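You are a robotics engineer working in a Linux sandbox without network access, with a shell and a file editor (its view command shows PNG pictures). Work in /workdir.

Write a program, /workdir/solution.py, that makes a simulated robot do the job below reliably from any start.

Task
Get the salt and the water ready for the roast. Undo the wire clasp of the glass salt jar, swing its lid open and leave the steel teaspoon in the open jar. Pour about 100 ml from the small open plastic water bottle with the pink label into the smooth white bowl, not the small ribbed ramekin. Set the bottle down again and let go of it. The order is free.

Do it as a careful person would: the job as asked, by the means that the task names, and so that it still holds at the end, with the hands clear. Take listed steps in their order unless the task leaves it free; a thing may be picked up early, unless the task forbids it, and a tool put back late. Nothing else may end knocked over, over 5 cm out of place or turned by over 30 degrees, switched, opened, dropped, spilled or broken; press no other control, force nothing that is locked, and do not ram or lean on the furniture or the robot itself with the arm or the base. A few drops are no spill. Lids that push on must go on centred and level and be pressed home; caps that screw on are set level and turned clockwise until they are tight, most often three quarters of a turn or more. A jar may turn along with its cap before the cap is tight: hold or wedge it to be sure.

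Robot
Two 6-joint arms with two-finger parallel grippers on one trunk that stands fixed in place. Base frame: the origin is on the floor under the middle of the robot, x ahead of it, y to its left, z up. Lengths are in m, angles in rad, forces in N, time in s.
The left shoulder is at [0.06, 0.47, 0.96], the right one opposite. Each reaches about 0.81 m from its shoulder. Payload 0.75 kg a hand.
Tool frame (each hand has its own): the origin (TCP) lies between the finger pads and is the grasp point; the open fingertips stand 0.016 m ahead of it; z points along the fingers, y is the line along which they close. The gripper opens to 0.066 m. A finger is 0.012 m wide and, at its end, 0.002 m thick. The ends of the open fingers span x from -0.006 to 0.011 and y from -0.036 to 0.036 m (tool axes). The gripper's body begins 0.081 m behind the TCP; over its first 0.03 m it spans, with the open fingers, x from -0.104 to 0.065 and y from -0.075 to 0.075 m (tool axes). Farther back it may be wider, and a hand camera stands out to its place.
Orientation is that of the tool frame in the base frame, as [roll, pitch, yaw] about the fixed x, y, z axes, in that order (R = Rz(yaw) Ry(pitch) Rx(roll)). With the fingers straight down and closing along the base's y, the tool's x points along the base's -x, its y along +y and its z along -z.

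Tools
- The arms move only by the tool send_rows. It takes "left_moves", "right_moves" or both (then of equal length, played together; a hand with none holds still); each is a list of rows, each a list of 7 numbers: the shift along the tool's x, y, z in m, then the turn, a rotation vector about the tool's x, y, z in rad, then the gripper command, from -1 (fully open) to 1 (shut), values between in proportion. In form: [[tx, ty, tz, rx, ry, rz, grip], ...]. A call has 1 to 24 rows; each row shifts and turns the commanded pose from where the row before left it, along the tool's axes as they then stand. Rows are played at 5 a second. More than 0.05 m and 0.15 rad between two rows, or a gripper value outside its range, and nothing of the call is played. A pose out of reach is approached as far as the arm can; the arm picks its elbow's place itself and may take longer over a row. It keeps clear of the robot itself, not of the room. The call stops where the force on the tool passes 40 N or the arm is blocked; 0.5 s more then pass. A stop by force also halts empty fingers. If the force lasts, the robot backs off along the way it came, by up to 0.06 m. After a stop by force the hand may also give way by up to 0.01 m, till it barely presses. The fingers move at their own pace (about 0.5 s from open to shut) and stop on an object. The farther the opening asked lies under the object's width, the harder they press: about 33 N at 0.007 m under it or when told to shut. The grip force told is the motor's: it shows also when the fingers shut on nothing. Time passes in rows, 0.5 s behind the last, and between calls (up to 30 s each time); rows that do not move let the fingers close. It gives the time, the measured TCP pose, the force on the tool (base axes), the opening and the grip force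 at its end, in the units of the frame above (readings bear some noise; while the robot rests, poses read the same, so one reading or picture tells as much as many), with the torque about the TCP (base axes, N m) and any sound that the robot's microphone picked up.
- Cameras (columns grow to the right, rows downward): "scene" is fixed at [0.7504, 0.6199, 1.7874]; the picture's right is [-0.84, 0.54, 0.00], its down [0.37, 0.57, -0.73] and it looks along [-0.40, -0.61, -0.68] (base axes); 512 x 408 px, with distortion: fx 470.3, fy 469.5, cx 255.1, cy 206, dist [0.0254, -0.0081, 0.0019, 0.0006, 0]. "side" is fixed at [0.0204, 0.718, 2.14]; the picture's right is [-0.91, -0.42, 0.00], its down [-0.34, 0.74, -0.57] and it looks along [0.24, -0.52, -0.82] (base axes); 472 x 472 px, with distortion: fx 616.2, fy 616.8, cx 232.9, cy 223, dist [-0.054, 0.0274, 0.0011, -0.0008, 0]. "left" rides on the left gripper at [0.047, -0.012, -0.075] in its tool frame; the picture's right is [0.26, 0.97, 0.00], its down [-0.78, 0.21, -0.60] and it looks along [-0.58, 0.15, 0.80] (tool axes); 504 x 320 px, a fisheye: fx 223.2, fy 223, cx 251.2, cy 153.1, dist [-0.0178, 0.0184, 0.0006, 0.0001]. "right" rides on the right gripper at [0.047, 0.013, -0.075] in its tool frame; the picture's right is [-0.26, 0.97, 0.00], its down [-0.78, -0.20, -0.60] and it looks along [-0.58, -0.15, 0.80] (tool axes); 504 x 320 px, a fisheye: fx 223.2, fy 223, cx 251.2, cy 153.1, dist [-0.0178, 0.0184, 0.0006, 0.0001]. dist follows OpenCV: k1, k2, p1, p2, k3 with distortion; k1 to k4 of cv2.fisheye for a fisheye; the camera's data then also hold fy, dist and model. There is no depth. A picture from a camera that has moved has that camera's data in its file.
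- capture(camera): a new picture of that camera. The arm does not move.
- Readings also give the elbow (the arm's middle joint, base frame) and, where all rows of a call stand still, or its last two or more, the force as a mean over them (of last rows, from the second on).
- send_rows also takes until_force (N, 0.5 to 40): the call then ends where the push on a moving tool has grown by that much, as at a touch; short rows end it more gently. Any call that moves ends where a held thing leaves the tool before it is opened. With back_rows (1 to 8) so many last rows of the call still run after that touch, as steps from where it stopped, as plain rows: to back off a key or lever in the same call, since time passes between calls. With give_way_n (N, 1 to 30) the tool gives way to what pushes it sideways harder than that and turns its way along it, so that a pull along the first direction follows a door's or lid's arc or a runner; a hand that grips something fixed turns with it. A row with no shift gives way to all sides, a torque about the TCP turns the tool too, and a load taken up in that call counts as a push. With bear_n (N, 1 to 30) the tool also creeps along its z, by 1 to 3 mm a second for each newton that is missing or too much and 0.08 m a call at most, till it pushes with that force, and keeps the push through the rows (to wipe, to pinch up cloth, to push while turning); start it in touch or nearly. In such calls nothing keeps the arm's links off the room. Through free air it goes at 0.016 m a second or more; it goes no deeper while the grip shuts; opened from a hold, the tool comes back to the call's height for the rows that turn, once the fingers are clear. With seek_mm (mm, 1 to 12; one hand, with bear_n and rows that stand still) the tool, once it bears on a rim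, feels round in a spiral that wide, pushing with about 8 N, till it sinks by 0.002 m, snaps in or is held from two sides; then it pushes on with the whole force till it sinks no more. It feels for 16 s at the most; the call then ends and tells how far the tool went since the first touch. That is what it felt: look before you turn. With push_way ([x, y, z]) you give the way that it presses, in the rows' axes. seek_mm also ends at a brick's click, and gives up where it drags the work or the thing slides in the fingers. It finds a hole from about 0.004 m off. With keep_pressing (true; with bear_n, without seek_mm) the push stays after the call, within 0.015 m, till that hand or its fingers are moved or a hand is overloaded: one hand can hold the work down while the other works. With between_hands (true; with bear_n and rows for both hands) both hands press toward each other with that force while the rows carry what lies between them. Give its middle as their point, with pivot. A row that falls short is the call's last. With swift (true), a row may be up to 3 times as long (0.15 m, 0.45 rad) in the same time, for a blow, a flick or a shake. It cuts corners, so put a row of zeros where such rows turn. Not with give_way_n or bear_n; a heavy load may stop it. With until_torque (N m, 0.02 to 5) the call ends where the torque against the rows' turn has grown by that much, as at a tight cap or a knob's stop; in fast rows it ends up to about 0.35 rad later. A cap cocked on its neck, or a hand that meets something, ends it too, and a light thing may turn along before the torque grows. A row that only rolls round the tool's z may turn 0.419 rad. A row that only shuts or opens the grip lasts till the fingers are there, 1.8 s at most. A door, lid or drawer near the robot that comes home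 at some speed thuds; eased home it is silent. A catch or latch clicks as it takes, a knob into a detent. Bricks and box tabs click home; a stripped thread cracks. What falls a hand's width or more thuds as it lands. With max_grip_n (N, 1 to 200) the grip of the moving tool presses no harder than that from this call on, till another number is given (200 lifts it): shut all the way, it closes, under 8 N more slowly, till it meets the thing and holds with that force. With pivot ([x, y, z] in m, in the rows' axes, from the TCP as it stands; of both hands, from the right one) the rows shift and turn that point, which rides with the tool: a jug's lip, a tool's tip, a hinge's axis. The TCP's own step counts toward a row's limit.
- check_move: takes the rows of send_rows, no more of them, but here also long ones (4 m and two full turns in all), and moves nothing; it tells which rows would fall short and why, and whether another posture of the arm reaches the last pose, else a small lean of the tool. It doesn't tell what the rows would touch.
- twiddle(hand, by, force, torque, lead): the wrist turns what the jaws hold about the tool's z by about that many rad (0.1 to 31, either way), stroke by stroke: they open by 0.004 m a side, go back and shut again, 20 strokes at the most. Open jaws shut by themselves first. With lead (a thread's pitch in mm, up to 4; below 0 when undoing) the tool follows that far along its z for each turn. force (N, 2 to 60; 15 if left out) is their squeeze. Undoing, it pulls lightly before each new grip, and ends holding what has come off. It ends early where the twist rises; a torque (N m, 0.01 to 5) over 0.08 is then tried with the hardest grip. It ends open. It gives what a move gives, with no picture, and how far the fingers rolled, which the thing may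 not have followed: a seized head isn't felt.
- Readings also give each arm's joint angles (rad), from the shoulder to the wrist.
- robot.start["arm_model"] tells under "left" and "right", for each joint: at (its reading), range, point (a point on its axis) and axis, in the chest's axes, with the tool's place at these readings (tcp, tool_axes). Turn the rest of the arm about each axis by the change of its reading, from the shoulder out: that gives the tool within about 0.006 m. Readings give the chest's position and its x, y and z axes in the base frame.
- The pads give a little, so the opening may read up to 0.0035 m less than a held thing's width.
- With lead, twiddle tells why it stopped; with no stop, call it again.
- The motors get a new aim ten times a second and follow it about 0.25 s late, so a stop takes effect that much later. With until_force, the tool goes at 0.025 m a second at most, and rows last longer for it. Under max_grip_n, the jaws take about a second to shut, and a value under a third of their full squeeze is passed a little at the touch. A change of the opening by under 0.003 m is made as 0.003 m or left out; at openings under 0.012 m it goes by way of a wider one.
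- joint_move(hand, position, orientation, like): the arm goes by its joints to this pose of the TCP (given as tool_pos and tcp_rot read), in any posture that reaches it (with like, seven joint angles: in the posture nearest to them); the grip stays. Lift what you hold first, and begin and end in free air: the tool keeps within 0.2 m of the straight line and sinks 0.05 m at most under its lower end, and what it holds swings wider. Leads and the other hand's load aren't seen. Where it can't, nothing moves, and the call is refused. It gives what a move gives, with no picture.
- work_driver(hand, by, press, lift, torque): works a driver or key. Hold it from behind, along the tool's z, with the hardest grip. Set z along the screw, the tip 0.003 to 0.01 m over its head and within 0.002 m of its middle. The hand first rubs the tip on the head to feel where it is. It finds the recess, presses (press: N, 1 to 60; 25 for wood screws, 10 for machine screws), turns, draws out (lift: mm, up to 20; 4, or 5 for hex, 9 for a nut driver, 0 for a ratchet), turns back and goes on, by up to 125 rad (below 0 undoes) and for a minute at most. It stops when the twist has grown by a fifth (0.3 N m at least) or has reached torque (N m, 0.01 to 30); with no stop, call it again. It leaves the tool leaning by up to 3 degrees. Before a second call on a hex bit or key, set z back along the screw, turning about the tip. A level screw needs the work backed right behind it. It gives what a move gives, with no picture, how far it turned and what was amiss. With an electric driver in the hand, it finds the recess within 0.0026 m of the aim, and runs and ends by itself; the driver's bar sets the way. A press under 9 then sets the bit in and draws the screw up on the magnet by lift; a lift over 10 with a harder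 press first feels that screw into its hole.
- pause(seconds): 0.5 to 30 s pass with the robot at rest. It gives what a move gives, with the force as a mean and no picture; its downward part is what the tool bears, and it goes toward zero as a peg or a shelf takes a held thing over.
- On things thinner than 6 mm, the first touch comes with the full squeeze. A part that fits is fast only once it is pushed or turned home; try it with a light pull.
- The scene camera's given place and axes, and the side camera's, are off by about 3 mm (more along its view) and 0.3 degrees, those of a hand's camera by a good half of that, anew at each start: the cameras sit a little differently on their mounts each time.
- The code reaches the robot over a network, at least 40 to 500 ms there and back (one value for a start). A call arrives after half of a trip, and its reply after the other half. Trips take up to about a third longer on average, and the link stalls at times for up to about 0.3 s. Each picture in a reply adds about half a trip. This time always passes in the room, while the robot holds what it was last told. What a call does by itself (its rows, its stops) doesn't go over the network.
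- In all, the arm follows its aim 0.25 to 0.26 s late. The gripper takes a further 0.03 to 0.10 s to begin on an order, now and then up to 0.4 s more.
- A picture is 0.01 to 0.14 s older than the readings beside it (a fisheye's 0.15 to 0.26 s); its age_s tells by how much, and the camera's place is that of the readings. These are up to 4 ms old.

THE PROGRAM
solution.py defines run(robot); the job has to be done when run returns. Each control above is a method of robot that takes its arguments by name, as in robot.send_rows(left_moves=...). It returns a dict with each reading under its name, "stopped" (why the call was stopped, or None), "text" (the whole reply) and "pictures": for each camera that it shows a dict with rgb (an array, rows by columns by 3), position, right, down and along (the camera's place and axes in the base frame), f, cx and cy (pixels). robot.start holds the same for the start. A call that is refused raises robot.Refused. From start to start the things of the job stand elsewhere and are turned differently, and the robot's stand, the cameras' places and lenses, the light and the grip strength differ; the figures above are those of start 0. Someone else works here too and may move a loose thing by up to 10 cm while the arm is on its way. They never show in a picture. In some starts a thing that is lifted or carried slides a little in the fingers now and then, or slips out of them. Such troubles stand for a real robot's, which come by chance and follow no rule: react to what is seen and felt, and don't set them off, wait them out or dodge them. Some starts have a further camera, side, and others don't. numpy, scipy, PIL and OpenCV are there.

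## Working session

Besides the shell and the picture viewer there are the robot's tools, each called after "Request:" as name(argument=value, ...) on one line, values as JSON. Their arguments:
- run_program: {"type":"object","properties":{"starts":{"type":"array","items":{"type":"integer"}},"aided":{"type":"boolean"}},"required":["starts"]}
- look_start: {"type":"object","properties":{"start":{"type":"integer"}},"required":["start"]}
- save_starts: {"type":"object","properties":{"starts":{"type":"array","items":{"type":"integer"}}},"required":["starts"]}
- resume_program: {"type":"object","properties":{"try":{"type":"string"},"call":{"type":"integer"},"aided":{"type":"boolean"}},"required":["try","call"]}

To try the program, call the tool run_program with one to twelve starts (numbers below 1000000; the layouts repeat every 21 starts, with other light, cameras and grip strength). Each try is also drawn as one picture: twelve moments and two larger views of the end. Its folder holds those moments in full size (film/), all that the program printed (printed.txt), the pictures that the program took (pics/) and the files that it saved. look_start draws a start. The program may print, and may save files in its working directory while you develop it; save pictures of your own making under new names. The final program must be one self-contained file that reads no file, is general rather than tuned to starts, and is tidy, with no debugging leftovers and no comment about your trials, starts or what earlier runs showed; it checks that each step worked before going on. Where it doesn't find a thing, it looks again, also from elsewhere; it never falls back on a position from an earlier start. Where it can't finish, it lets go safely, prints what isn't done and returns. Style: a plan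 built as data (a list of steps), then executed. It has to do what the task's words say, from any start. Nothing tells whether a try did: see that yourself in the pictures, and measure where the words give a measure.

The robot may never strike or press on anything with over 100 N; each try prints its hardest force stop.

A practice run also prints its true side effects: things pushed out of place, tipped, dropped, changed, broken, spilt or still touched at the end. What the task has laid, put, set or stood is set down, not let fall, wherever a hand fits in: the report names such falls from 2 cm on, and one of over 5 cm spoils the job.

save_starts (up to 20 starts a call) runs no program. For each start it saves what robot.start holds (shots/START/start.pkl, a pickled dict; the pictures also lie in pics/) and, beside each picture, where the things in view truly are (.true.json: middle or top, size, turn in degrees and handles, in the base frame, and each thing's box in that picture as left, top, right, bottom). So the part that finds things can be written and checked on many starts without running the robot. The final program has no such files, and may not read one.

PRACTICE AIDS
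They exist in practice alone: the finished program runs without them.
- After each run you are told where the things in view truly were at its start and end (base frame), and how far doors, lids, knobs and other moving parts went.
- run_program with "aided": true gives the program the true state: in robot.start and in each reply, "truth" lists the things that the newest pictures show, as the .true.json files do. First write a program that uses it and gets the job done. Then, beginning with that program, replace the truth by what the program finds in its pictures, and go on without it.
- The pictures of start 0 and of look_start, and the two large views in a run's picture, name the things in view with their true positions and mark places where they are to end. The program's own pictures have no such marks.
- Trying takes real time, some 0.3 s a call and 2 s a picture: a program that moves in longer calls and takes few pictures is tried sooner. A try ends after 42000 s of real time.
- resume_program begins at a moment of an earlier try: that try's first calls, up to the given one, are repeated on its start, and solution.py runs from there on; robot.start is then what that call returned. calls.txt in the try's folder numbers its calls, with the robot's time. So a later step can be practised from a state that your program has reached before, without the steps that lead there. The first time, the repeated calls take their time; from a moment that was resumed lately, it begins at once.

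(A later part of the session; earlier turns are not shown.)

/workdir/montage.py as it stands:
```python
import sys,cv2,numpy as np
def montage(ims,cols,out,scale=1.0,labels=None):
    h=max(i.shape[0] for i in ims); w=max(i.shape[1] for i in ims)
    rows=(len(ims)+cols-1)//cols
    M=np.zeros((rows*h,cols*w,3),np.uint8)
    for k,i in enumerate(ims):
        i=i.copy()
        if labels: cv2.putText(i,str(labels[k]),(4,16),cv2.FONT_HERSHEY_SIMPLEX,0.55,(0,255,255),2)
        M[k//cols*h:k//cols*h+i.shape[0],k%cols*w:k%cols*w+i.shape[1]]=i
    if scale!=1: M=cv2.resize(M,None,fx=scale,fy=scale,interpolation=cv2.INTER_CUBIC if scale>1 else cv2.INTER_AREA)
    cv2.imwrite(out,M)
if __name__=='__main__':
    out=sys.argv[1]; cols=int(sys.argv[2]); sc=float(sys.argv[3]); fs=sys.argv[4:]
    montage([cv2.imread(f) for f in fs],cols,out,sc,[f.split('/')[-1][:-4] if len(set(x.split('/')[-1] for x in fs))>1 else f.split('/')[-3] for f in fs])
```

```bash
cd /workdir && cut -c1-200 runs/034_start166/notes.txt | sed -n '40,190p'; cat runs/034_start166/printed.txt | head -20
```

```text
165 v51 t211    truth bottle [0.506 0.274 0.972 -88 2]
166 v51 t212    truth bottle [0.509 0.274 0.971 -88 0]
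168 v52 t214 stood [0.5223 0.2702 0.8905] [0.5197 0.2696 0.8928] 0.596
168 v52 t214 STEP undo the clasp
190 v57 t236 locate jar [0.6041 -0.0937 1.035] 0.392
202 v60 t248 clasp [356.5 -1.117] 0.450
202 v60 t248 arms {left:(inf None) right:(11.345 (0.524 0.873 -1.571))}
212 v62 t263 jar at hand [0.6052 -0.0946 1.035] 0.535 [0.0012 -0.0008 0]
219 v62 t273 wedged 0.000 [-0.0017 -0.0011 0.0035] 0.000
220 v62 t275    truth jar [0.606 -0.095 0.954 83 0]
223 v62 t279 wedged -0.002 [-0.0013 -0.0003 0.0107] 0.000
229 v62 t286 wedged 0.002 [0.0017 -0.0014 0.0082] 0.000
232 v62 t290 wedged 0.000 [-0.0036 -0.0016 0.014] 0.000
232 v62 t290 TROUBLE the fingertips do not get in behind the clasp
234 v62 t296 STEP undo the clasp
253 v67 t315 locate jar [0.604 -0.0963 1.035] 0.398
269 v70 t335 clasp [353.5 -2.235] 0.454
269 v70 t335 arms {left:(inf None) right:(10.869 (0.524 0.785 -1.571))}
280 v72 t347 jar at hand [0.6065 -0.0974 1.036] 0.588 [0.0025 -0.0009 0.0012]
287 v72 t357 wedged 0.000 [-0.0004 -0.0011 0.0119] 0.000
293 v72 t364 wedged -0.002 [-0.0027 -0.0007 0.0117] 0.000
299 v72 t371 wedged 0.002 [-0.003 0.0001 0.0066] 0.000
305 v72 t379 wedged 0.000 [-0.0015 -0.0015 0.0033] 0.000
306 v72 t380    truth jar [0.608 -0.098 0.955 84 1]
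306 v72 t380 spread 9.600 0.100 [-0.0045 0.0014 0.0044]
307 v72 t381    truth jar [0.606 -0.098 0.954 84 0]
307 v72 t381 spread 17.500 0.000 [-0.0016 -0.0017 0.0027]
308 v72 t383 spread 25.600 0.000 [-0.0015 -0.0019 0.0029]
309 v72 t384 spread 33.500 0.100 [-0.0012 -0.0029 0.0024]
311 v72 t386    STOP stopped in row 3 (right hand): the force on the tool passed its limit  ([0.45 0.756 0.639 0.347 0.883 -0.862] [-27.7 -15.2 -9.9 0.02 -0.04 0.04])
312 v72 t390    truth jar [0.602 -0.108 0.955 71 1]
313 v72 t392    truth jar [0.587 -0.101 0.954 70 0]
328 v77 t404 locate jar [0.5845 -0.1021 1.035] 0.387
342 v80 t418 clasp [341.5 -0.9311] 0.440
342 v80 t418 TROUBLE the clasp is still shut
344 v80 t421 STEP undo the clasp
358 v85 t431 locate jar [0.5851 -0.101 1.034] 0.363
370 v88 t442 clasp [341 -0.9311] 0.372
370 v88 t442 arms {left:(inf None) right:(6.184 (0.087 0.873 1.571))}
374 v90 t444 jar at hand [0.5826 -0.1058 1.032] 0.586 [-0.0008 -0.0053 -0.0022]
381 v90 t455 wedged 0.000 [0.0014 -0.0007 0.0053] 0.000
384 v90 t459 wedged -0.002 [0.0002 -0.0007 0.0131] 0.000
390 v90 t467 wedged 0.002 [0.0016 0.0006 -0.0001] 0.000
391 v90 t469    truth clasp [65.2]
391 v90 t469    truth jar [0.585 -0.101 0.954 69 0]
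391 v90 t469 spread 9.900 0.000 [0.0004 -0.0006 -0.0016]
392 v90 t470 spread 17.900 0.100 [-0.0001 -0.0011 -0.0024]
393 v90 t471 spread 26.100 0.000 [0.0007 -0.0003 -0.0017]
394 v90 t473    truth jar [0.583 -0.101 0.954 68 0]
394 v90 t473 spread 34.200 0.300 [-0.0002 -0.0005 -0.0018]
398 v91 t477 MOVED jar [0.61 -0.09] [0.588 -0.098] 0.037 0.378 0.566
399 v91 t479    truth jar [0.59 -0.112 0.962 59 12]
400 v91 t480    truth jar [0.572 -0.108 0.954 61 0]
410 v95 t487 locate jar [0.5713 -0.1063 1.031] 0.317
423 v98 t499 clasp [331.8 62.57] 0.484
423 v98 t499 STEP swing the lid open
423 v98 t499 arms {left:(inf None) right:(2.631 (0.642 0.175 0.785 3.142 1.571))}
423 v98 t499 arms {left:(inf None) right:(2.631 (0.642 0.175 0.785 3.142 1.571))}
436 v100 t516 jar at hand [0.5655 -0.0976 1.034] 0.264
440 v100 t522 trace [-1.338 -1.244 10.62]
441 v100 t524 trace [1.498 0.2213 6.042]
442 v100 t525    truth clasp [84.4]
442 v100 t525 trace [-1.454 -0.7341 -3.644]
443 v100 t526    truth clasp [88.5]
443 v100 t526 trace [0.7775 0.0462 2.386]
444 v100 t527    truth clasp [114.7]
444 v100 t527 trace [-0.7124 0.0101 -5.631]
445 v100 t529 swept 0
467 v105 t553 locate jar [0.5709 -0.1076 1.036] 0.350
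479 v108 t565 clasp [332.1 117.1] 0.509
479 v108 t565 arms {left:(inf None) right:(1.742 (0.035 -1.396 0.960 -1.571 1))}
494 v109 t583 under
495 v109 t584 trace [-0.0039 -0.6793 -0.0196]
496 v109 t586 trace [-0.2894 1.285 -0.282]
497 v109 t587 trace [0.3587 -0.1124 -0.4753]
498 v109 t588 trace [-0.9012 0.1189 -1.373]
499 v109 t590    truth lid [6]
499 v109 t590 trace [2.442 -0.586 -13.1]
499 v109 t590 TROUBLE the lid holds the hand back
501 v109 t592    truth lid [-0]
501 v109 t592     heard: thud
501 v109 t592 STEP swing the lid open
514 v113 t603 locate jar [0.5734 -0.0967 1.025] 0.406
519 v114 t607 lid [-101 106.7] 0.087
519 v114 t607 TROUBLE the lid is not to be seen
521 v114 t610 STEP swing the lid open
536 v118 t622 locate jar [0.5704 -0.1048 1.034] 0.373
551 v121 t636 clasp [331.2 109.1] 0.478
551 v121 t636 arms {left:(inf None) right:(1.752 (0.035 -1.396 0.960 -1.571 1))}
569 v122 t658 under
570 v122 t659 trace [1.763 1.602 6.591]
571 v122 t660 trace [0.8452 -0.8527 0.0343]
572 v122 t662 trace [-0.1048 -1.945 -1.174]
573 v122 t662 trace [0.684 -1.261 -3.58]
574 v122 t664    truth lid [11]
574 v122 t664 trace [2.475 -1.196 -11.22]
575 v122 t666    truth lid [35]
575 v122 t666 trace [-0.9349 -1.133 3.857]
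576 v122 t668    truth lid [47.1]
576 v122 t668 trace [-0.3427 -0.0905 1.583]
577 v122 t669    truth lid [62.8]
577 v122 t669 trace [-1.514 0.9949 2.325]
578 v122 t671    truth lid [77]
578 v122 t671 trace [-1.145 1.588 1.302]
579 v122 t672    truth lid [92]
579 v122 t672 trace [-2.99 1.409 0.078]
580 v122 t674    truth lid [115]
580 v122 t674 trace [-0.8552 -1.328 5.16]
581 v122 t676    truth lid [125]
581 v122 t676 trace [1.197 -0.4624 -0.5137]
598 v126 t691 locate jar [0.5709 -0.107 1.038] 0.473
603 v127 t695 lid [-29 126.1] 0.455
603 v127 t695 STEP leave the teaspoon in the jar
603 v127 t695 spoon plan right left [0.38 0.07 0.89 1.571]
621 v131 t733 locate spoon [0.4143 -0.0115 0.8898 1.631] 0.276
621 v131 t733 pinch 0.744 [-30 0 0] -0.012
631 v132 t744 spoon at hand [0.4138 -0.0097 0.8875 1.636] 0.403 [-0.0005 0.0017 -0.0022 0.005]
638 v132 t754 touch down 3.000 0.386
639 v132 t755 touch down 6.000 2.691
640 v132 t756 touch down 9.000 5.107
641 v132 t757 touch down 12.000 8.312
642 v132 t759 touch down 15.000 8.302
642 v132 t759 down [0.0007 -0.0006 0.0021] (5.700 -2.600 13.200)
643 v132 t761    truth spoon [0.405 -0.011 0.897 94 3]
643 v132 t761 gap 5.600
644 v132 t763    truth spoon [0.404 -0.009 0.947 93 2]
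645 v132 t764    truth spoon [0.408 -0.005 0.954 94 3]
646 v132 t765    truth spoon [0.372 0.071 0.963 90 3]
648 v132 t768    truth spoon [0.372 0.072 0.914 89 3]
649 v132 t769    truth spoon [0.373 0.072 0.907 90 3]
650 v132 t770    truth spoon [0.372 0.072 0.903 89 2]
651 v132 t771    truth spoon [0.372 0.074 0.902 90 2]
652 v132 t772    truth spoon [0.372 0.07 0.907 89 2]
653 v132 t774    truth spoon [0.372 0.072 0.901 89 3]
654 v132 t775    truth spoon [0.373 0.072 0.897 89 5]
674 v136 t796 locate spoon [0.371 0.0735 0.8887 1.548] 0.337
674 v136 t796 pinch 1.186 [30 0 180] -0.031
681 v137 t808 spoon at hand [0.3715 0.0743 0.8925 1.561] 0.341 [0.0005 0.0008 0.0037 0.0125]
688 v137 t816 touch down 3.000 5.477
689 v137 t818 touch down 6.000 6.273
690 v137 t819 touch down 9.000 6.972
691 v137 t820 touch down 12.000 7.868
692 v137 t821 touch down 15.000 11.356
693 v137 t822 touch down 18.000 13.354
694 v137 t824 touch down 21.000 13.870
695 v137 t825 touch down 24.000 14.082
695 v137 t825 down [-0.0005 0.0001 -0.0031] (4.200 2.400 12.200)
696 v137 t827    truth spoon [0.371 0.072 0.897 89 3]
696 v137 t827 gap 6.600
697 v137 t829    truth spoon [0.372 0.072 0.953 89 4]
698 v137 t830    truth spoon [0.371 0.072 0.96 89 3]
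Poured 95 ml.
Not done: leave the teaspoon in the jar (the spoon is not to be seen).
```

```bash
cd /workdir && cat src/h_job.py; grep -n "def leaning_spoon" -A32 src/f_fit.py; cat t72.py; cat dv.py | head -60
```

```text
# ---------------------------------------------------------------- keeping track of things

# Places of the right hand's TCP over the counter, with the bearing and the tilt of its fingers.
SURVEY = [((0.30, -0.36, 1.18), 55, 10), ((0.38, -0.30, 1.18), 75, 25), ((0.40, -0.16, 1.18), 70, 25),
          ((0.33, -0.20, 1.23), 45, 20), ((0.32, -0.08, 1.18), 30, 15), ((0.20, -0.08, 1.20), 10, 30),
          ((0.20, -0.22, 1.17), 35, 15), ((0.22, -0.34, 1.22), 25, 35)]

# For each thing: its height, how it is found and fitted, the least fit, and from where it is best seen.
Kind = collections.namedtuple("Kind", "z votes fit enough aim distance directions")
KINDS = {
    "bottle": Kind(TABLE, bottle_votes, fit_bottle, 0.27, 0.1, 0.22, [(42, -40), (42, 40)]),
    "bowl": Kind(BOWL_TOP, bowl_votes, fit_bowl, 0.22, -0.01, 0.27, [(55, -30), (55, 30)]),
    "jar": Kind(LID_RING_Z, jar_votes, fit_jar, 0.22, -0.005, 0.18, [(65, -100), (88, 0), (65, 100), (65, 0)]),
    "spoon": Kind(TABLE, None, fit_spoon, 0.2, 0.005, 0.2, [(55, -60), (80, 0), (55, 60)]),
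}


def other(side):
    return "left" if side == "right" else "right"


def need(plan, what):
    if plan.path is None:
        raise Trouble(f"there is no free way to {what}")
    return plan


class Job:
    """The arms, and what is known of the things on the counter."""

    def __init__(self, robot):
        self.robot, self.room = robot, Room()
        self.arms = {side: Arm(robot, side) for side in SHOULDER}
        self.arm = self.arms["left"]
        self.bare = None  # how far the counter is bare round each cell, but for the bottle and the spoon
        self.places = {}
        self.jar_yaw, self.clasp, self.lid = None, 0.0, 0.0
        self.studied = None  # the side of the arm whose close views of the jar still hold
        self.load = None  # the name of what the working hand holds
        self.held = None  # and how it sits there
        self.pinch = None  # how the spoon was last taken
        self.sighted = {}  # where and how clearly the scene camera last saw things
        self.home, self.squeeze = None, 0.0  # where the bottle stood, and how firmly it has to be held
        self.full, self.left = None, VOLUMES[[0, -1]]  # millilitres in the bottle at first, and the least and most now

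    @property
    def jar(self):
        return Jar(self.places["jar"], self.jar_yaw)

    def put(self, name, place):
        self.places[name] = place
        if name == "bottle":
            self.room.things[name] = bottle_posts(place)
        elif name == "bowl":
            self.room.things[name] = posts(place, BOWL_RADIUS, place[2])
        elif name == "jar" and self.jar_yaw is None:
            self.room.things[name] = posts(place, 0.064, place[2] + 0.015)
        elif name == "jar":
            self.jar.furnish(self.room, self.clasp, self.lid)

    def hand(self):
        """What the working hand fills of the room."""
        if self.load == "bottle":
            return dict(gap=0.056, load=bottle_balls(self.held))
        if self.load == "spoon":
            return dict(gap=0.006, load=spoon_balls(self.held))
        return {}

    def go(self, q):
        upright = self.held.axis if self.load == "bottle" else None
        for stop in self.room.route(self.arm.side, self.arm.joints(), q, upright, **self.hand()):
            self.arm.swing(stop)

    def park(self):
        if np.abs(self.arm.joints() - PARKED).max() > 0.15:
            self.go(PARKED)

    def use(self, side):
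        """Make this arm the working one, with the other out of the way."""
        if side != self.arm.side:
            self.park()
            self.arm = self.arms[side]
        return self.arm

    def fixed_views(self):
        return [View(self.robot.capture(camera=name)["pictures"][name], name)
                for name in ("scene", "side") if name in self.robot.start["pictures"]]

    def survey(self):
        """Pictures of the counter from high up, from the working hand."""
        arm, views = self.arm, []
        mirror = 1 if arm.side == "right" else -1
        for p, azimuth, tilt in SURVEY:
            axes = tilted(np.radians(azimuth) * mirror, np.radians(tilt))
            self.go(posture_near(arm.side, np.multiply(p, [1, mirror, 1]), axes, arm.joints(), 0.03))
            views.append(arm.look())
        return views

    def search(self, name, views, within=None):
        """Find a thing in the views, anywhere or within some way of its last place."""
        near = None if within is None else self.places[name]
        if name == "spoon":
            place, _ = find_spoon(views, near, within)
        else:
            votes = open_jar_votes if name == "jar" and self.lid else KINDS[name].votes
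            place = at_height(best_cell(pooled(views, votes), near, within)[0], KINDS[name].z)
        self.put(name, place)

    def keep_track(self):
        """Ask the scene camera what has been moved since it last looked. Returns the names."""
        view, moved = View(self.robot.capture(camera="scene")["pictures"]["scene"], "scene"), []
        for name in ("bottle", "bowl", "jar"):
            if name == self.load or name == "jar" and self.lid:
                continue
            votes, place = KINDS[name].votes(view)[0], self.places[name]
            last, clearly = self.sighted.get(name) or best_cell(votes, place, 0.025)
            (_, still), (now, best) = best_cell(votes, last, 0.012), best_cell(votes, last, 0.125)
            if best > max(1.5 * still, 0.65 * clearly, 0.2):
                note("MOVED", name, last, now, still, best, clearly)
                self.put(name, place + at_height(now - last, 0))
                last = now
                moved.append(name)
                self.studied = None if name == "jar" else self.studied
            self.sighted[name] = last, max(clearly, still)
        return moved

    def views_of(self, target, distance, directions, turn=0.0):
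        """Pictures of a point from these elevations and bearings, in degrees from the arm's own side."""
        arm, views = self.arm, []
        for elevation, azimuth in np.radians(directions):
            q = self.room.viewpoint(arm.side, arm.joints(), target, distance, elevation,
                                    bearing(SHOULDER[arm.side] - target) + azimuth + turn, **self.hand())
            if q is not None:
                self.go(q)
                views.append(arm.look())
        return views

    def locate(self, name):
        """Fit a thing in close views from the working hand, seeking it ever wider. Returns the views."""
        kind = KINDS[name]
        self.arm.set_grip(OPEN)
        for within, turn in ((0.13, 0.0), (0.25, 0.4), (None, -0.4), (0.13, 0.0)):
            self.keep_track()
            views = self.views_of(self.places[name][:3] + kind.aim * UP, kind.distance, kind.directions, turn)
            if views:
                place, score = kind.fit(views, np.r_[self.places[name][:2], kind.z, self.places[name][3:]])
                note("locate", name, place, score)
                if score > kind.enough:
                    self.put(name, place)
                    return views
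            if turn or not views:
                views += self.survey()
                self.park()
            self.search(name, views + self.fixed_views(), within)
        raise Trouble(f"the {name} is not to be seen")

    def back_off(self):
        """Draw the hand straight away from what it is at, by the freest way."""
        arm = self.arm
        p, axes = arm.pose()
        ways = []
        for up, back in ((0.06, 0.0), (0.04, 0.04), (0.01, 0.06), (0.03, 0.015)):
            try:
                path = arm.path_through([(p + up * UP - back * axes[:, 2], axes)], 0.012)
                ways.append((np.minimum(self.room.clearance(arm.side, path, **self.hand()), 0.03).mean(), len(ways), path))
            except Trouble:
                continue
        if ways:
            arm.play(max(ways)[2])


def look_round(job):
    """Calibrate both arms and find everything on the counter."""
    for side in job.arms:
        job.use(side)
    job.park()
    fixed, own = job.fixed_views(), {}
    for side, arm in job.arms.items():
        job.use(side)
        own[side] = job.survey()
        calibrate(arm, own[side])
    job.park()
    views = fixed + own["left"] + own["right"]
    for name in ("jar", "bowl"):
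        job.search(name, views)
    for side, arm in job.arms.items():
        arm.offset[0] += waist_error(own[side], fixed, [(KINDS[name].votes, job.places[name]) for name in ("jar", "bowl")])
        for view in own[side]:
            arm.place(view)
    for name in KINDS:
        job.search(name, views)
    job.room.things["tray"] = tray_posts(views)
    job.bare = bare_room(views, np.vstack([posts(job.places["bottle"], 0.045, 0), posts(along_spoon(job.places["spoon"]), 0.028, 0)])[:, :3])
    job.keep_track()
173:def leaning_spoon(views, place):
174-    """How clearly a spoon's handle shows that leans from the salt over the rim of the jar at this place."""
175-    def score(g):
176-        rim = place + MOUTH + 0.037 * heading(g[:, 0])
177-        way = place + np.insert(g[:, 1:], 2, -0.12, 1) - rim
178-        line, edges = np.linspace(rim - 0.15 * way, rim + 0.45 * way, 16, axis=-2), []
179-        for view, side in itertools.product(views, (1, -1)):
180-            aside = side * unit(np.cross(way[:, None], view.p - line))
181-            on, beside, beyond = (line + k * aside for k in (0.0018, 0.0055, 0.0092))
182-            edges.append(change(view, on, beside) - change(view, beside, beyond))
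183-        return np.mean(edges, (0, 2))
184-
185-    rough, _ = climb(score, [0, 0, 0], [np.pi, 0.03, 0.03], (73, 7, 7), 1)
186-    return climb(score, rough, [0.09, 0.01, 0.01], 5, 3)[1]
187-
188-
189-# The bottle: its place is the middle of its foot.
190-
191-LABEL_RADIUS, LABEL_FOOT, BODY_RADIUS, NECK_RING = 0.029, 0.085, 0.028, (0.0143, 0.1465)
192-
193-
194-def bottle_score(view, feet, axes, apart, from_below):
195-    """How well bottles with these feet and axes match the label, the sides and the ring on the neck."""
196-    feet, axes = feet[:, None], np.broadcast_to(axes, feet.shape)[:, None]
197-    toward = view.p - feet
198-    toward = toward - (toward * axes).sum(-1, keepdims=True) * axes
199-    limb = np.arccos(np.minimum(LABEL_RADIUS / np.linalg.norm(toward, axis=-1, keepdims=True), 0.9))
200-    toward = unit(toward)
201-    aside = np.cross(axes, toward)
202-
203-    def wall(angle, radius, height):
204-        return feet + height * axes + radius * (np.cos(angle) * toward + np.sin(angle) * aside)
205-
from dv import *
rows=[]
for run in sys.argv[1:]:
    V=load(run); vs=[v for v in V if 'spoon_in_jar' in v.tag and v.name in('left','right')][:6]
    place=np.array(re.findall(r'locate jar \[(.*?)\].*\n.*leaning',open(f'runs/{run}/notes.txt').read())[0].split(),float)
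    print(run,len(vs),vs[0].truth['spoon'],vs[0].truth['jar'])
    ims=[virtual(v,place+[0,0,-.03],.13,250)[0] for v in vs]
    rows.append(np.hstack(ims+[ims[0]*0]*(6-len(ims))))
cv2.imwrite('m.png',np.vstack(rows))
import sys,glob,re
src=''.join(open(f).read() for f in sorted(glob.glob('/workdir/src/[a-y]_*.py')))
exec(compile(src,'src','exec'))
import pickle
from montage import montage
np.set_printoptions(precision=4,suppress=True,linewidth=170)
def load(run):
    out=[]
    for d in sum((pickle.load(open(f,'rb')) for f in sorted(glob.glob(f'/workdir/runs/{run}/views*.pkl'))),[]):
        if isinstance(d['rgb'],bytes):
            d['rgb']=cv2.imdecode(np.frombuffer(d['rgb'],np.uint8),1); d['free']=cv2.imdecode(np.frombuffer(d['free'],np.uint8),0).astype(np.float32)/255
        v=View.__new__(View); v.__dict__.update(d); out.append(v)
    return out
def tr(v,name):
    for t in v.truth or []:
        if t['name']==name: return t
def virtual(v,target,size=0.2,px=400,up=UP):
    """upright perspective crop around target; returns image and a projector"""
    z=unit(target-v.p); x=unit(np.cross(z,up)); y=np.cross(z,x); d=np.linalg.norm(target-v.p)
    g=(np.arange(px)-px/2+.5)*size/px
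    P=target+g[None,:,None]*x+g[:,None,None]*y
    u=v.project(P).astype(np.float32)
    im=cv2.remap(np.ascontiguousarray(v.rgb[...,::-1]),u[...,0],u[...,1],cv2.INTER_CUBIC)
    def pr(X):
        w=np.asarray(X)-v.p; return np.stack([w@x,w@y],-1)/(w@z)[...,None]*d*px/size+px/2-.5
    return im,pr
def poly(im,u,col=(0,255,0),closed=True): cv2.polylines(im,[np.int32(u*16)],closed,col,1,cv2.LINE_AA,4)
def dots(im,u,col=(0,0,255),r=2):
    for p in np.reshape(u,(-1,2)): cv2.circle(im,tuple(np.int32(p*16)),r*16,col,-1,cv2.LINE_AA,4)
import json
def pic(run,i):
    f=glob.glob(f'/workdir/runs/{run}/pics/%03d_*.png'%i)[0]; d=json.load(open(f[:-3]+'json')); d['rgb']=cv2.imread(f)[...,::-1]
    return View(d,f[:-4].split('_')[-1])
def shot(s):
    d=pickle.load(open(f'/workdir/shots/{s}/start.pkl','rb')); return {k:View(p,k) for k,p in d['pictures'].items()},d
RUNS=['015_start19']+['016_start%d'%s for s in range(106,116)]
def truths(V):
    T={}
    for v in V:
        for t in v.truth or []: T[t['name']]=t
    return T
def pic_arm(run,i,offset,mount=np.zeros(6),like=None):
    v=pic(run,i); m=1 if v.name=='right' else -1
    C=np.array([[-0.2588*m,0.9659,0],[-0.777,-0.208*m,-0.594],[-0.574,-0.154*m,0.804]]).T; u,_,vt=np.linalg.svd(C); C=u@vt
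    if 'ref' not in pic_arm.__dict__:
        d=shot(0)[1]; pic_arm.ref={}
        for s in('left','right'):
            w=View(d['pictures'][s],s); A=Rotation.from_euler('xyz',d[s+'_tcp_rot']).as_matrix(); pic_arm.ref[s]=((w.p-d[s+'_tool_pos'])@A,A.T@w.axes)
    e,C=pic_arm.ref[v.name]; A=v.axes@C.T; p=v.p-A@e
    v.joints=posture_near(v.name,p,A,np.zeros(6) if like is None else like); v.p,v.axes=true_camera(v,offset,mount); v.tool=forward(v.name,v.joints+offset)
    return v
CLASP_DOWN=np.radians(125)
```

```bash
cd /workdir && ls -ld --time-style=full-iso solution.py runs/03[234]_* | cut -c25-; ls -l --time-style=full-iso runs/034_start57 | cut -c25-; ls -l --time-style=full-iso runs/034_start57/pics | sed -n '2,3p;$p' | cut -c25-; tail -2 runs/034_start57/calls.txt | cut -c1-200; uptime; ps aux --sort=-%cpu | head -4 | cut -c1-200
```

```text
   4096 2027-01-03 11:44:47.446888866 +0000 runs/032_start124
   4096 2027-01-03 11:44:45.498888772 +0000 runs/032_start42
   4096 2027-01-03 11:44:45.502888773 +0000 runs/032_start45
   4096 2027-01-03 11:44:45.506888773 +0000 runs/032_start47
   4096 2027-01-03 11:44:45.510888773 +0000 runs/032_start48
   4096 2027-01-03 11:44:45.506888773 +0000 runs/032_start49
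   4096 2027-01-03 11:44:45.510888773 +0000 runs/032_start50
   4096 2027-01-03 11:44:45.486888772 +0000 runs/032_start51
   4096 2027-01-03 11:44:47.450888866 +0000 runs/033_start103
   4096 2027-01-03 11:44:47.462888866 +0000 runs/033_start52
   4096 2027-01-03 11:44:47.458888866 +0000 runs/033_start54
   4096 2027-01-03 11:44:47.458888866 +0000 runs/033_start56
   4096 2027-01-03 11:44:47.450888866 +0000 runs/033_start57
   4096 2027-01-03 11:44:47.454888866 +0000 runs/033_start58
   4096 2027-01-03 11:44:47.454888866 +0000 runs/033_start59
   4096 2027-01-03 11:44:47.462888866 +0000 runs/033_start62
   4096 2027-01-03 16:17:41.135671631 +0000 runs/034_start145
   4096 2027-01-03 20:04:23.644321916 +0000 runs/034_start166
   4096 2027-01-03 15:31:45.239539881 +0000 runs/034_start57
   4096 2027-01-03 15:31:58.399540511 +0000 runs/034_start59
   4096 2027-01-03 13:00:41.855106595 +0000 runs/034_start65
   4096 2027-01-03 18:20:44.256024590 +0000 runs/034_start76
 107368 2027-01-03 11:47:21.760401255 +0000 solution.py

    10035 1970-01-01 00:00:00.000000000 +0000 calls.txt
     4096 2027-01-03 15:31:45.015539871 +0000 film
  1316994 1970-01-01 00:00:00.000000000 +0000 film.png
    63456 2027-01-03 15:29:33.348395539 +0000 forces.pkl
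     7316 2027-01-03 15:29:33.346020896 +0000 notes.txt
    12288 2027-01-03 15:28:02.633934225 +0000 pics
       15 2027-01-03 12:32:12.527024878 +0000 printed.txt
   107368 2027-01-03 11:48:48.620228236 +0000 solution.py
 20884154 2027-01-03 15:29:34.091533612 +0000 views0.pkl
  6687442 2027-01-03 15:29:34.099533612 +0000 views1.pkl
    271 1970-01-01 00:00:00.000000000 +0000 000_left.json
 237459 1970-01-01 00:00:00.000000000 +0000 000_left.png
 242109 1970-01-01 00:00:00.000000000 +0000 506_left.png
468 575.0 s joint_move
469 575.8 s send_rows
 20:07:03 up  8:23,  0 users,  load average: 0.13, 0.08, 0.02
USER       PID %CPU %MEM    VSZ   RSS TTY      STAT START   TIME COMMAND
root         1  0.2  0.3  64852 12860 ?        S<Ll 11:43   1:30 /process_api --firecracker-init --addr 0.0.0.0:2024 --max-ws-buffer-size 32768 --block-local-connections --log-vsock-port 5002 --contro
root      2652  0.1  0.0      0     0 ?        I    19:59   0:00 [kdamond.0]
```

```bash
cd /workdir && for r in runs/0{27,28,32,33,34}_*; do echo -n "$r: "; grep -E "leaning|^.* stand " $r/notes.txt | awk '{$1="";$2="";$3="";printf "%s |",$0}' | cut -c1-170; echo; done 2>/dev/null | grep -v '^$'; cat src/dev.py; cat mk.sh
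```

```text
runs/027_start22:    stand 0.298 (5.027 0.279 0.698 0.016) |   leaning 0.181 |
runs/027_start26:    stand 0.691 (2.513 0.401 0.349 0.026) |   leaning 0.210 |
runs/027_start29:    stand 0.207 (3.351 0.401 0.349 0.016) |   leaning 0.220 |
runs/027_start32:    stand 1.160 (2.094 0.140 0.000 0.026) |   leaning 0.197 |
runs/028_start43:    stand 0.286 (1.676 0.279 -1.047 0.016) |   leaning 0.306 |
runs/028_start44:    TROUBLE there is no free way to stand the spoon in the jar |   stand 2.325 (2.513 0.401 0.000 0.046) |   leaning 0.192 |
runs/028_start46:    stand 1.502 (1.676 0.401 0.000 0.046) |   leaning 0.253 |
runs/028_start53:    stand 1.167 (3.351 0.401 0.698 0.036) |   leaning 0.218 |
runs/028_start55:    stand 1.620 (4.608 0.279 2.094 0.036) |   leaning 0.167 |
runs/028_start60:    stand 0.072 (3.770 0.401 -0.698 0.016) |   leaning 0.205 |
runs/032_start124:    stand 1.495 (2.094 0.401 -1.396 0.036) |   leaning 0.234 |
runs/032_start42:    stand 0.002 (2.932 0.401 0.000 0.016) |   leaning 0.198 |
runs/032_start45:    stand 0.319 (1.676 0.401 0.000 0.016) |   leaning 0.194 |
runs/032_start47:    stand 1.002 (1.676 0.401 0.000 0.036) |   leaning 0.213 |
runs/032_start48:    stand 0.383 (1.676 0.401 -0.349 0.016) |   leaning 0.269 |
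runs/032_start49:    stand 1.746 (5.027 0.401 -2.443 0.046) |   leaning 0.144 |   leaning 0.157 |
runs/032_start50:    stand 0.152 (3.351 0.401 0.349 0.016) |   leaning 0.217 |
runs/032_start51:    stand 0.037 (1.676 0.401 -0.349 0.016) |   leaning 0.267 |
runs/033_start103:    stand 1.849 (2.094 0.401 -1.396 0.036) |   leaning 0.196 |
runs/033_start52:    stand 0.510 (2.513 0.401 0.000 0.026) |   leaning 0.239 |
runs/033_start54:    stand 0.010 (2.094 0.401 0.000 0.016) |   leaning 0.226 |
runs/033_start56:    stand 0.502 (2.513 0.401 0.000 0.026) |   leaning 0.229 |
runs/033_start57:    stand 1.702 (1.257 0.401 0.349 0.036) |   leaning 0.239 |
runs/033_start58:    stand 0.002 (2.513 0.401 0.000 0.016) |   leaning 0.250 |
runs/033_start59:    stand 0.091 (0.838 0.401 -0.349 0.016) |   leaning 0.222 |
runs/033_start62:    stand 0.751 (3.770 0.279 0.698 0.026) |   leaning 0.273 |
runs/034_start145: 
runs/034_start166:    stand 1.102 (5.445 0.279 1.047 0.026) |   leaning 0.137 |   leaning 0.126 |
runs/034_start57:    stand 0.199 (0.419 0.401 -0.349 0.016) |   leaning 0.219 |
runs/034_start59:    stand 0.166 (0.838 0.401 -0.349 0.016) |   leaning 0.208 |
runs/034_start65:    stand 1.456 (5.027 0.279 2.443 0.036) |   leaning 0.141 |   leaning 0.096 |
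runs/034_start76:    stand 1.536 (5.864 0.279 -2.793 0.036) |   leaning 0.154 |   leaning 0.131 |


# ================= DEV HOOKS (never in the final file)
import pickle, time, traceback
np.set_printoptions(precision=4, suppress=True, linewidth=200)
LOG=[]; FORCES=[]; TR={}; NOTES=[]; CALLS=[0]; SIM=[0]
NAMES={'salt jar':'jar','water bottle':'bottle','white bowl':'bowl','teaspoon':'spoon','wire clasp':'clasp','salt jar lid':'lid'}
def fmt(x):
    if isinstance(x,(float,np.floating)): return '%.3f'%x
    if isinstance(x,np.ndarray): return '['+' '.join('%.4g'%round(float(v),4) for v in x.ravel())+']'
    if isinstance(x,dict): return '{'+' '.join(f'{k}:{fmt(v)}' for k,v in x.items())+'}'
    if isinstance(x,(tuple,list)): return '('+' '.join(fmt(v) for v in x)+')'
    return str(x)
def note(*a): NOTES.append('%d v%d t%.0f '%(CALLS[0],len(LOG),SIM[0])+' '.join(fmt(x) for x in a))
class Spy:
    def __init__(s,robot): s.r=robot; s.start=robot.start; s.Refused=robot.Refused; s.see(robot.start)
    def see(s,rep):
        SIM[0]=rep.get('time',SIM[0])
        for t in rep.get('truth') or []:
            n=NAMES.get(t['name'])
            if n:
                now=np.array([*t['centre'],t.get('yaw') or 0,t.get('tilt') or 0]) if n not in('clasp','lid') else np.array([float(t['now'])])
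                if n not in TR or (np.abs(now-TR[n])>([.002,.002,.002,3,2] if len(now)>1 else 2)).any():
                    if not(n=='bottle' and now[2]>.98): note('   truth',n,now)
                    TR[n]=now
    def __getattr__(s,k):
        f=getattr(s.r,k)
        def call(**kw):
            try: rep=f(**kw)
            except s.Refused as e: note('   REFUSED',k,str(e)[:150]); raise
            CALLS[0]+=1; s.see(rep)
            if 'left_joint angles' in rep:
                for side in('left','right'):
                    if kw.get('hand')==side or side+'_moves' in kw: FORCES.append((side,np.delete(np.array(rep[side+'_joint angles']),2)*JOINT_SIGN[side],np.r_[rep[side+'_contact_force'],rep[side+'_moment']],bool(rep['stopped']),rep[side+'_grasp_force'],CALLS[0]))
            if rep.get('stopped'): note('   STOP',rep['stopped'][:70],FORCES[-1][1:3])
            for l in rep['text'].split('\n'):
                if 'heard' in l: note('   ',l)
            return rep
        return call
_vi=View.__init__
def _init(self,*a,**k):
    _vi(self,*a,**k); self.tag=' '.join(x.name for x in traceback.extract_stack()[-7:-1]); self.truth=dict(TR); self.call=CALLS[0]; LOG.append(self)
View.__init__=_init
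_run=run
def run(robot):
    t0=time.process_time()
    try: _run(Spy(robot))
    except Exception: NOTES.append(traceback.format_exc()); print(traceback.format_exc()[-600:])
    note('cpu',time.process_time()-t0)
    open('notes.txt','w').write('\n'.join(NOTES)+'\n')
    pickle.dump(FORCES,open('forces.pkl','wb'))
    def small(k,x):
        if k=='rgb': return cv2.imencode('.png',np.ascontiguousarray(x).astype(np.uint8))[1].tobytes()
        if k=='free': return cv2.imencode('.png',(x*255).astype(np.uint8))[1].tobytes()
        return tuple(x) if isinstance(x,tuple) else x
    D=[{k:small(k,x) for k,x in v.__dict__.items() if k not in('shade','colours','pink','wires')} for v in LOG]
    for i in range(0,len(D),80): pickle.dump(D[i:i+80],open('views%d.pkl'%(i//80),'wb'))
#!/bin/bash
# usage: mk.sh [extra.py] -> solution.py from src modules + dev hooks (+ experiment)
cat src/[a-l]_*.py src/dev.py $1 > solution.py && python3 -c "import ast;ast.parse(open('solution.py').read())"
```

```bash
cd /workdir && for r in runs/034_*; do echo "$r $(tail -1 $r/notes.txt) pics $(ls $r/pics/*.png | wc -l) $(ls -l --time-style=+%H:%M $r/solution.py $r/printed.txt $r/notes.txt | awk '{printf "%s %s ", $6, $7}' | sed "s#$r/##g")"; done; for r in runs/03[23]_*; do echo "$r $(tail -1 $r/notes.txt)"; done; nproc; free -g | head -2
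```

```text
runs/034_start145 612 v123 t705 cpu 58.433 pics 125 16:13 notes.txt 16:12 printed.txt 11:48 solution.py 
runs/034_start166 1298 v329 t1485 cpu 271.095 pics 331 19:59 notes.txt 19:58 printed.txt 11:49 solution.py 
runs/034_start57 469 v106 t576 cpu 79.008 pics 108 15:29 notes.txt 12:32 printed.txt 11:48 solution.py 
runs/034_start59 592 v128 t714 cpu 79.162 pics 130 15:29 notes.txt 12:38 printed.txt 11:48 solution.py 
runs/034_start65 875 v203 t1088 cpu 183.832 pics 205 12:58 notes.txt 12:58 printed.txt 11:49 solution.py 
runs/034_start76 830 v199 t1280 cpu 216.827 pics 201 18:17 notes.txt 18:15 printed.txt 11:48 solution.py 
runs/032_start124 510 v106 t693 cpu 81.055
runs/032_start42 387 v95 t526 cpu 49.225
runs/032_start45 749 v169 t1021 cpu 83.704
runs/032_start47 447 v102 t741 cpu 74.027
runs/032_start48 467 v106 t692 cpu 70.812
runs/032_start49 448 v105 t656 cpu 85.823
runs/032_start50 458 v109 t526 cpu 53.019
runs/032_start51 385 v95 t455 cpu 48.681
runs/033_start103 661 v134 t819 cpu 94.287
runs/033_start52 480 v113 t628 cpu 70.119
runs/033_start54 443 v109 t546 cpu 58.588
runs/033_start56 492 v119 t599 cpu 76.476
runs/033_start57 612 v132 t735 cpu 92.273
runs/033_start58 474 v100 t795 cpu 66.774
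runs/033_start59 650 v160 t851 cpu 103.805
runs/033_start62 449 v102 t599 cpu 71.123
2
               total        used        free      shared  buff/cache   available
Mem:               3           0           3           0           0           3
```

```bash
cd /workdir; cat src/i_water.py
```

```text
# ---------------------------------------------------------------- the water

WANTED, NEAR_ENOUGH = 100.0, 7.0
SQUEEZES = (18.0, 21.0)  # the thin bottle bears little more
BOTTLE_GAPS, LONGEST_SLIDE = (0.044, 0.059), 0.016
READING_TILTS = degrees(25, 35, 45, 55)


def bottle_spots(job):
    """Bare spots for the bottle, each with a cost for standing near the jar, the spoon or the bowl."""
    spots = [at_height(spot, TABLE) for spot in GRID[::10, ::10][job.bare[::10, ::10] > 0.042]]
    others = np.vstack([v for k, v in job.room.things.items() if k not in ("bottle", "counter")]
                       + [posts(along_spoon(job.places["spoon"]), 0.015, TABLE + 0.2)])
    room = [apart(np.array([[*spot[:2], TABLE + 0.04, LABEL_RADIUS]]), others) for spot in spots]
    return [(20 * max(0.1 - r, 0), spot) for r, spot in zip(room, spots) if r > 0.016]


def plan_water(job):
    """The arm and the tilt of its grip for pouring, and a spot if the other arm is to stand the bottle there first."""
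    foot = job.places["bottle"]

    @functools.cache
    def pouring(side, tilt):
        return plan_pour(job.room, side, job.places["bowl"], held_at(tilt)).cost

    @functools.cache
    def taking(side, tilt, *spot):
        return plan_bottle(job.room, side, np.array(spot), held_at(tilt)).cost

    def judge(how):
        side, tilt, spot = how
        stages = [(side, tilt, *foot)] if spot is None else [
            (other(side), GRIP_TILTS[1], *foot), (other(side), GRIP_TILTS[1], *spot), (side, tilt, *spot)]
        cost = pouring(side, tilt)
        for stage in stages:
            cost += taking(*stage) if cost < np.inf else 0
        return cost, stages

    spots = [(0.0, None)] + [(0.6 + 0.2 * cost + np.linalg.norm(spot - foot), spot) for cost, spot in bottle_spots(job)]
    return cheapest([(cost + abs(tilt - GRIP_TILTS[1]), (side, tilt, spot))
                     for side in job.arms for tilt in GRIP_TILTS for cost, spot in spots], judge)


def see_bottle(job):
    """See how the bottle sits in the hand now. Returns the picture and the fit."""
    view = job.arm.look()
    view.free[:] = 1
    held, score = fit_held(view, job.held)
    note("held", held.foot, held.axis, score)
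    if score < 0.25 or job.arm.read("finger_gap") < BOTTLE_GAPS[0]:
        raise Trouble("the bottle has slipped")
    job.held = middle_of([held])
    return view, held


def middle_of(fits):
    """The usual seat of the bottle in these fits, square to the fingers."""
    axis = unit(np.median([held.axis for held in fits], 0) * [1, 0, 1])
    middle = np.median([held.foot + GRIP_HEIGHT * held.axis for held in fits], 0)
    return Held(middle - GRIP_HEIGHT * axis, axis)


def has_slid(held):
    return -held.foot @ held.axis > GRIP_HEIGHT + LONGEST_SLIDE or not STEEPEST_GRIP < grip_tilt(held) < FLATTEST_GRIP + 0.04


def same_seat(one, other):
    return abs((one.foot - other.foot) @ other.axis) < 0.004 and abs(grip_tilt(one) - grip_tilt(other)) < 0.08


def grasp_bottle(job, tilt, squeeze):
    arm, held = job.arm, held_at(tilt)
    job.locate("bottle")
    plan = need(plan_bottle(job.room, arm.side, job.places["bottle"], held), "take the bottle")
    job.go(plan.path[0])
    for stage, reach in ((0, 0.016), (1, 0.006)):
        arm.move(*bottle_poses(held, job.places["bottle"], plan.how)[stage], step=0.012)
        foot, score = fit_bottle([arm.look()], job.places["bottle"], reach)
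        note("bottle at hand", stage, foot, score)
        if score < 0.3:
            raise Trouble("the bottle is no longer where it was seen")
        job.put("bottle", foot)
    if job.home is None:
        job.home = foot
    _, (p, axes), raised = bottle_poses(held, foot, plan.how)
    arm.settle(p, axes)
    gap = arm.set_grip(SHUT, 8, max_grip_n=squeeze)
    note("gap", gap, arm.read("grasp_force"))
    if not BOTTLE_GAPS[0] < gap < BOTTLE_GAPS[1]:
        raise Trouble("the fingers have not got the bottle")
    p, axes = arm.pose()
    job.load, job.held = "bottle", Held((foot - p) @ axes * [1, 0, 1], unit(axes[2] * [1, 0, 1]))
    del job.room.things["bottle"]
    for pose in between(arm.target(), raised, 0.026, 1.0):
        arm.move(*pose, step=0.006, within=0.004)
        if has_slid(see_bottle(job)[1]):
            return False
    if arm.pose()[0][2] < raised[0][2] - 0.02:
        lower_bottle(job, foot - 0.035 * heading(plan.how))
        raise Trouble("the arm cannot lift the bottle so far out")
    return True


def take_bottle(job, side, tilt):
    job.use(side)
    for squeeze in SQUEEZES:
        if grasp_bottle(job, tilt, max(squeeze, job.squeeze)):
            return
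        job.squeeze = SQUEEZES[-1]
        lower_bottle(job, job.places["bottle"])
    raise Trouble("the bottle slides in the fingers")


def lower_bottle(job, foot):
    """From just over this spot, set the bottle on the counter, let go and see that it stands."""
    arm = job.arm
    azimuth = bearing(arm.target()[1][:, 2])
    (back, axes), (p, _), _ = bottle_poses(job.held, foot, azimuth)
    arm.follow([(p + 0.006 * UP, axes)], step=0.008)
    arm.learn()
    arm.follow([(p - 0.002 * UP, axes)], step=0.003, rest=2)
    arm.set_grip(OPEN, 5)
    job.load = None
    job.put("bottle", foot)
    job.sighted.pop("bottle", None)
    arm.move(back, axes, step=0.012, within=0.004)
    _, score = fit_bottle([arm.look()], foot, 0.016)
    note("stood", _, foot, score)
    if score < 0.3:
        raise Trouble("the bottle does not stand where it was set down")


def stand_bottle(job, foot):
    plan = need(plan_bottle(job.room, job.arm.side, foot, job.held), "set the bottle down")
    job.go(plan.path[-1])
    for height in (0.04, 0.02):
        job.arm.move(*bottle_poses(job.held, foot + height * UP, plan.how)[1], step=0.012, within=0.003)
        see_bottle(job)
    lower_bottle(job, foot)


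def set_bottle_down(job):
    if job.load != "bottle":
        return
    job.keep_track()
    side, spots = job.arm.side, [(0.5 + cost + np.linalg.norm(spot - job.home), spot) for cost, spot in bottle_spots(job)]
    spots.append((0.0, job.home))
    stand_bottle(job, need(cheapest(spots, lambda spot: plan_bottle(job.room, side, spot, job.held)[:2]),
                           "set the bottle down").how)


def fetch_bottle(job):
    """Get the bottle well seated in a hand that can pour from it."""
    if job.load == "bottle":
        if not has_slid(job.held) and plan_pour(job.room, job.arm.side, job.places["bowl"], job.held).path:
            return
        set_bottle_down(job)
    job.keep_track()
    side, tilt, spot = need(plan_water(job), "take the bottle and pour").how
    note("water plan", side, tilt, spot)
    if spot is not None:
        take_bottle(job, other(side), GRIP_TILTS[1])
        stand_bottle(job, spot)
    job.use(side)
    job.locate("bowl")
    take_bottle(job, side, tilt)


class Pour:
    """The held bottle beside the bowl."""

    def __init__(self, job):
        self.job, self.arm = job, job.arm
        job.keep_track()
        plan = need(plan_pour(job.room, self.arm.side, job.places["bowl"], job.held), "pour")
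        note("pour", plan.cost, plan.how, np.min(plan.path, 0)[2])
        job.go(plan.path[0])
        self.how = plan.how
        self.check()

    def check(self):
        if "bowl" in self.job.keep_track():
            raise Trouble("the bowl has been moved")

    def tilt_at(self, axes):
        return np.arccos(np.clip(axes[2] @ self.job.held.axis, -1, 1))

    def tip(self, tilt, **pace):
        start = self.tilt_at(self.arm.target()[1])
        tilts = np.linspace(start, tilt, 2 + int(abs(tilt - start) / 0.15))[1:]
        stopped = self.arm.follow([pour_pose(self.job.held, self.job.places["bowl"], self.how, t) for t in tilts], **pace)
        if stopped:
            raise Trouble(f"the pouring hand was stopped: {stopped}")

    def measure(self, tilts):
        """The millilitres in the bottle, from its water line at several tilts."""
        lines = []
        for series in (tilts, tilts[::-1] + 0.08, tilts - 0.09):
            seen = []
            for tilt in series:
                self.tip(tilt, rest=4)
                self.arm.learn()
                seen.append(see_bottle(self.job))
            usual = middle_of([held for _, held in seen])
            seen = [(view, usual if same_seat(held, usual) else held) for view, held in seen]
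            self.job.held = middle_of([seen[-1][1]])
            if has_slid(self.job.held):
                raise Trouble("the bottle has slid in the fingers")
            lines += [water_line(view, held, far) for view, held in seen for far in (False, True)]
            volume, margin = water_volume(lines, *self.job.left)
            note("water", volume, margin, [water_volume([line], *self.job.left)[0] for line in lines])
            if margin > 0.07:
                break
        if margin < 0.02:
            raise Trouble("the water line does not show")
        return volume

    def let_run(self, onset, tilt):
        """Tip slowly from where the water nears the lip, hold, and tip back. Returns the tool's axes when tipped."""
        self.tip(onset - 0.1)
        self.arm.learn()
        self.tip(tilt, turn=0.012)
        axes = self.arm.target()[1]
        self.arm.play([], rest=24)
        note("tipped", np.degrees([tilt, self.tilt_at(self.arm.pose()[1])]))
        self.tip(READING_TILTS[-1])
        return axes


def pour_water(job):
    """Pour in stages, each aimed by the water line that the last one left."""
    fetch_bottle(job)
    pour = Pour(job)
    try:
        left = pour.measure(READING_TILTS)
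        job.full = job.full or left
        goal, lag = job.full - WANTED, -0.01
        for _ in range(5):
            if left < goal + NEAR_ENOUGH:
                break
            pour.check()
            tilt = min(tilt_keeping(goal) + lag, STEEPEST_POUR)
            job.left = min(left - 8, water_kept(tilt + 0.09)), left + 8
            axes = pour.let_run(tilt_keeping(left), tilt)
            left = pour.measure(READING_TILTS[::-1])
            lag = np.clip(pour.tilt_at(axes) - tilt_keeping(left), -0.07, 0.08)
    finally:
        if job.arm.read("finger_gap") > BOTTLE_GAPS[0]:
            pour.tip(0.0)
    note("POURED", job.full, left, job.full - left)
    if left > goal + 2 * NEAR_ENOUGH:
        raise Trouble(f"only {job.full - left:.0f} ml have run out")
    print(f"Poured {job.full - left:.0f} ml.")
```

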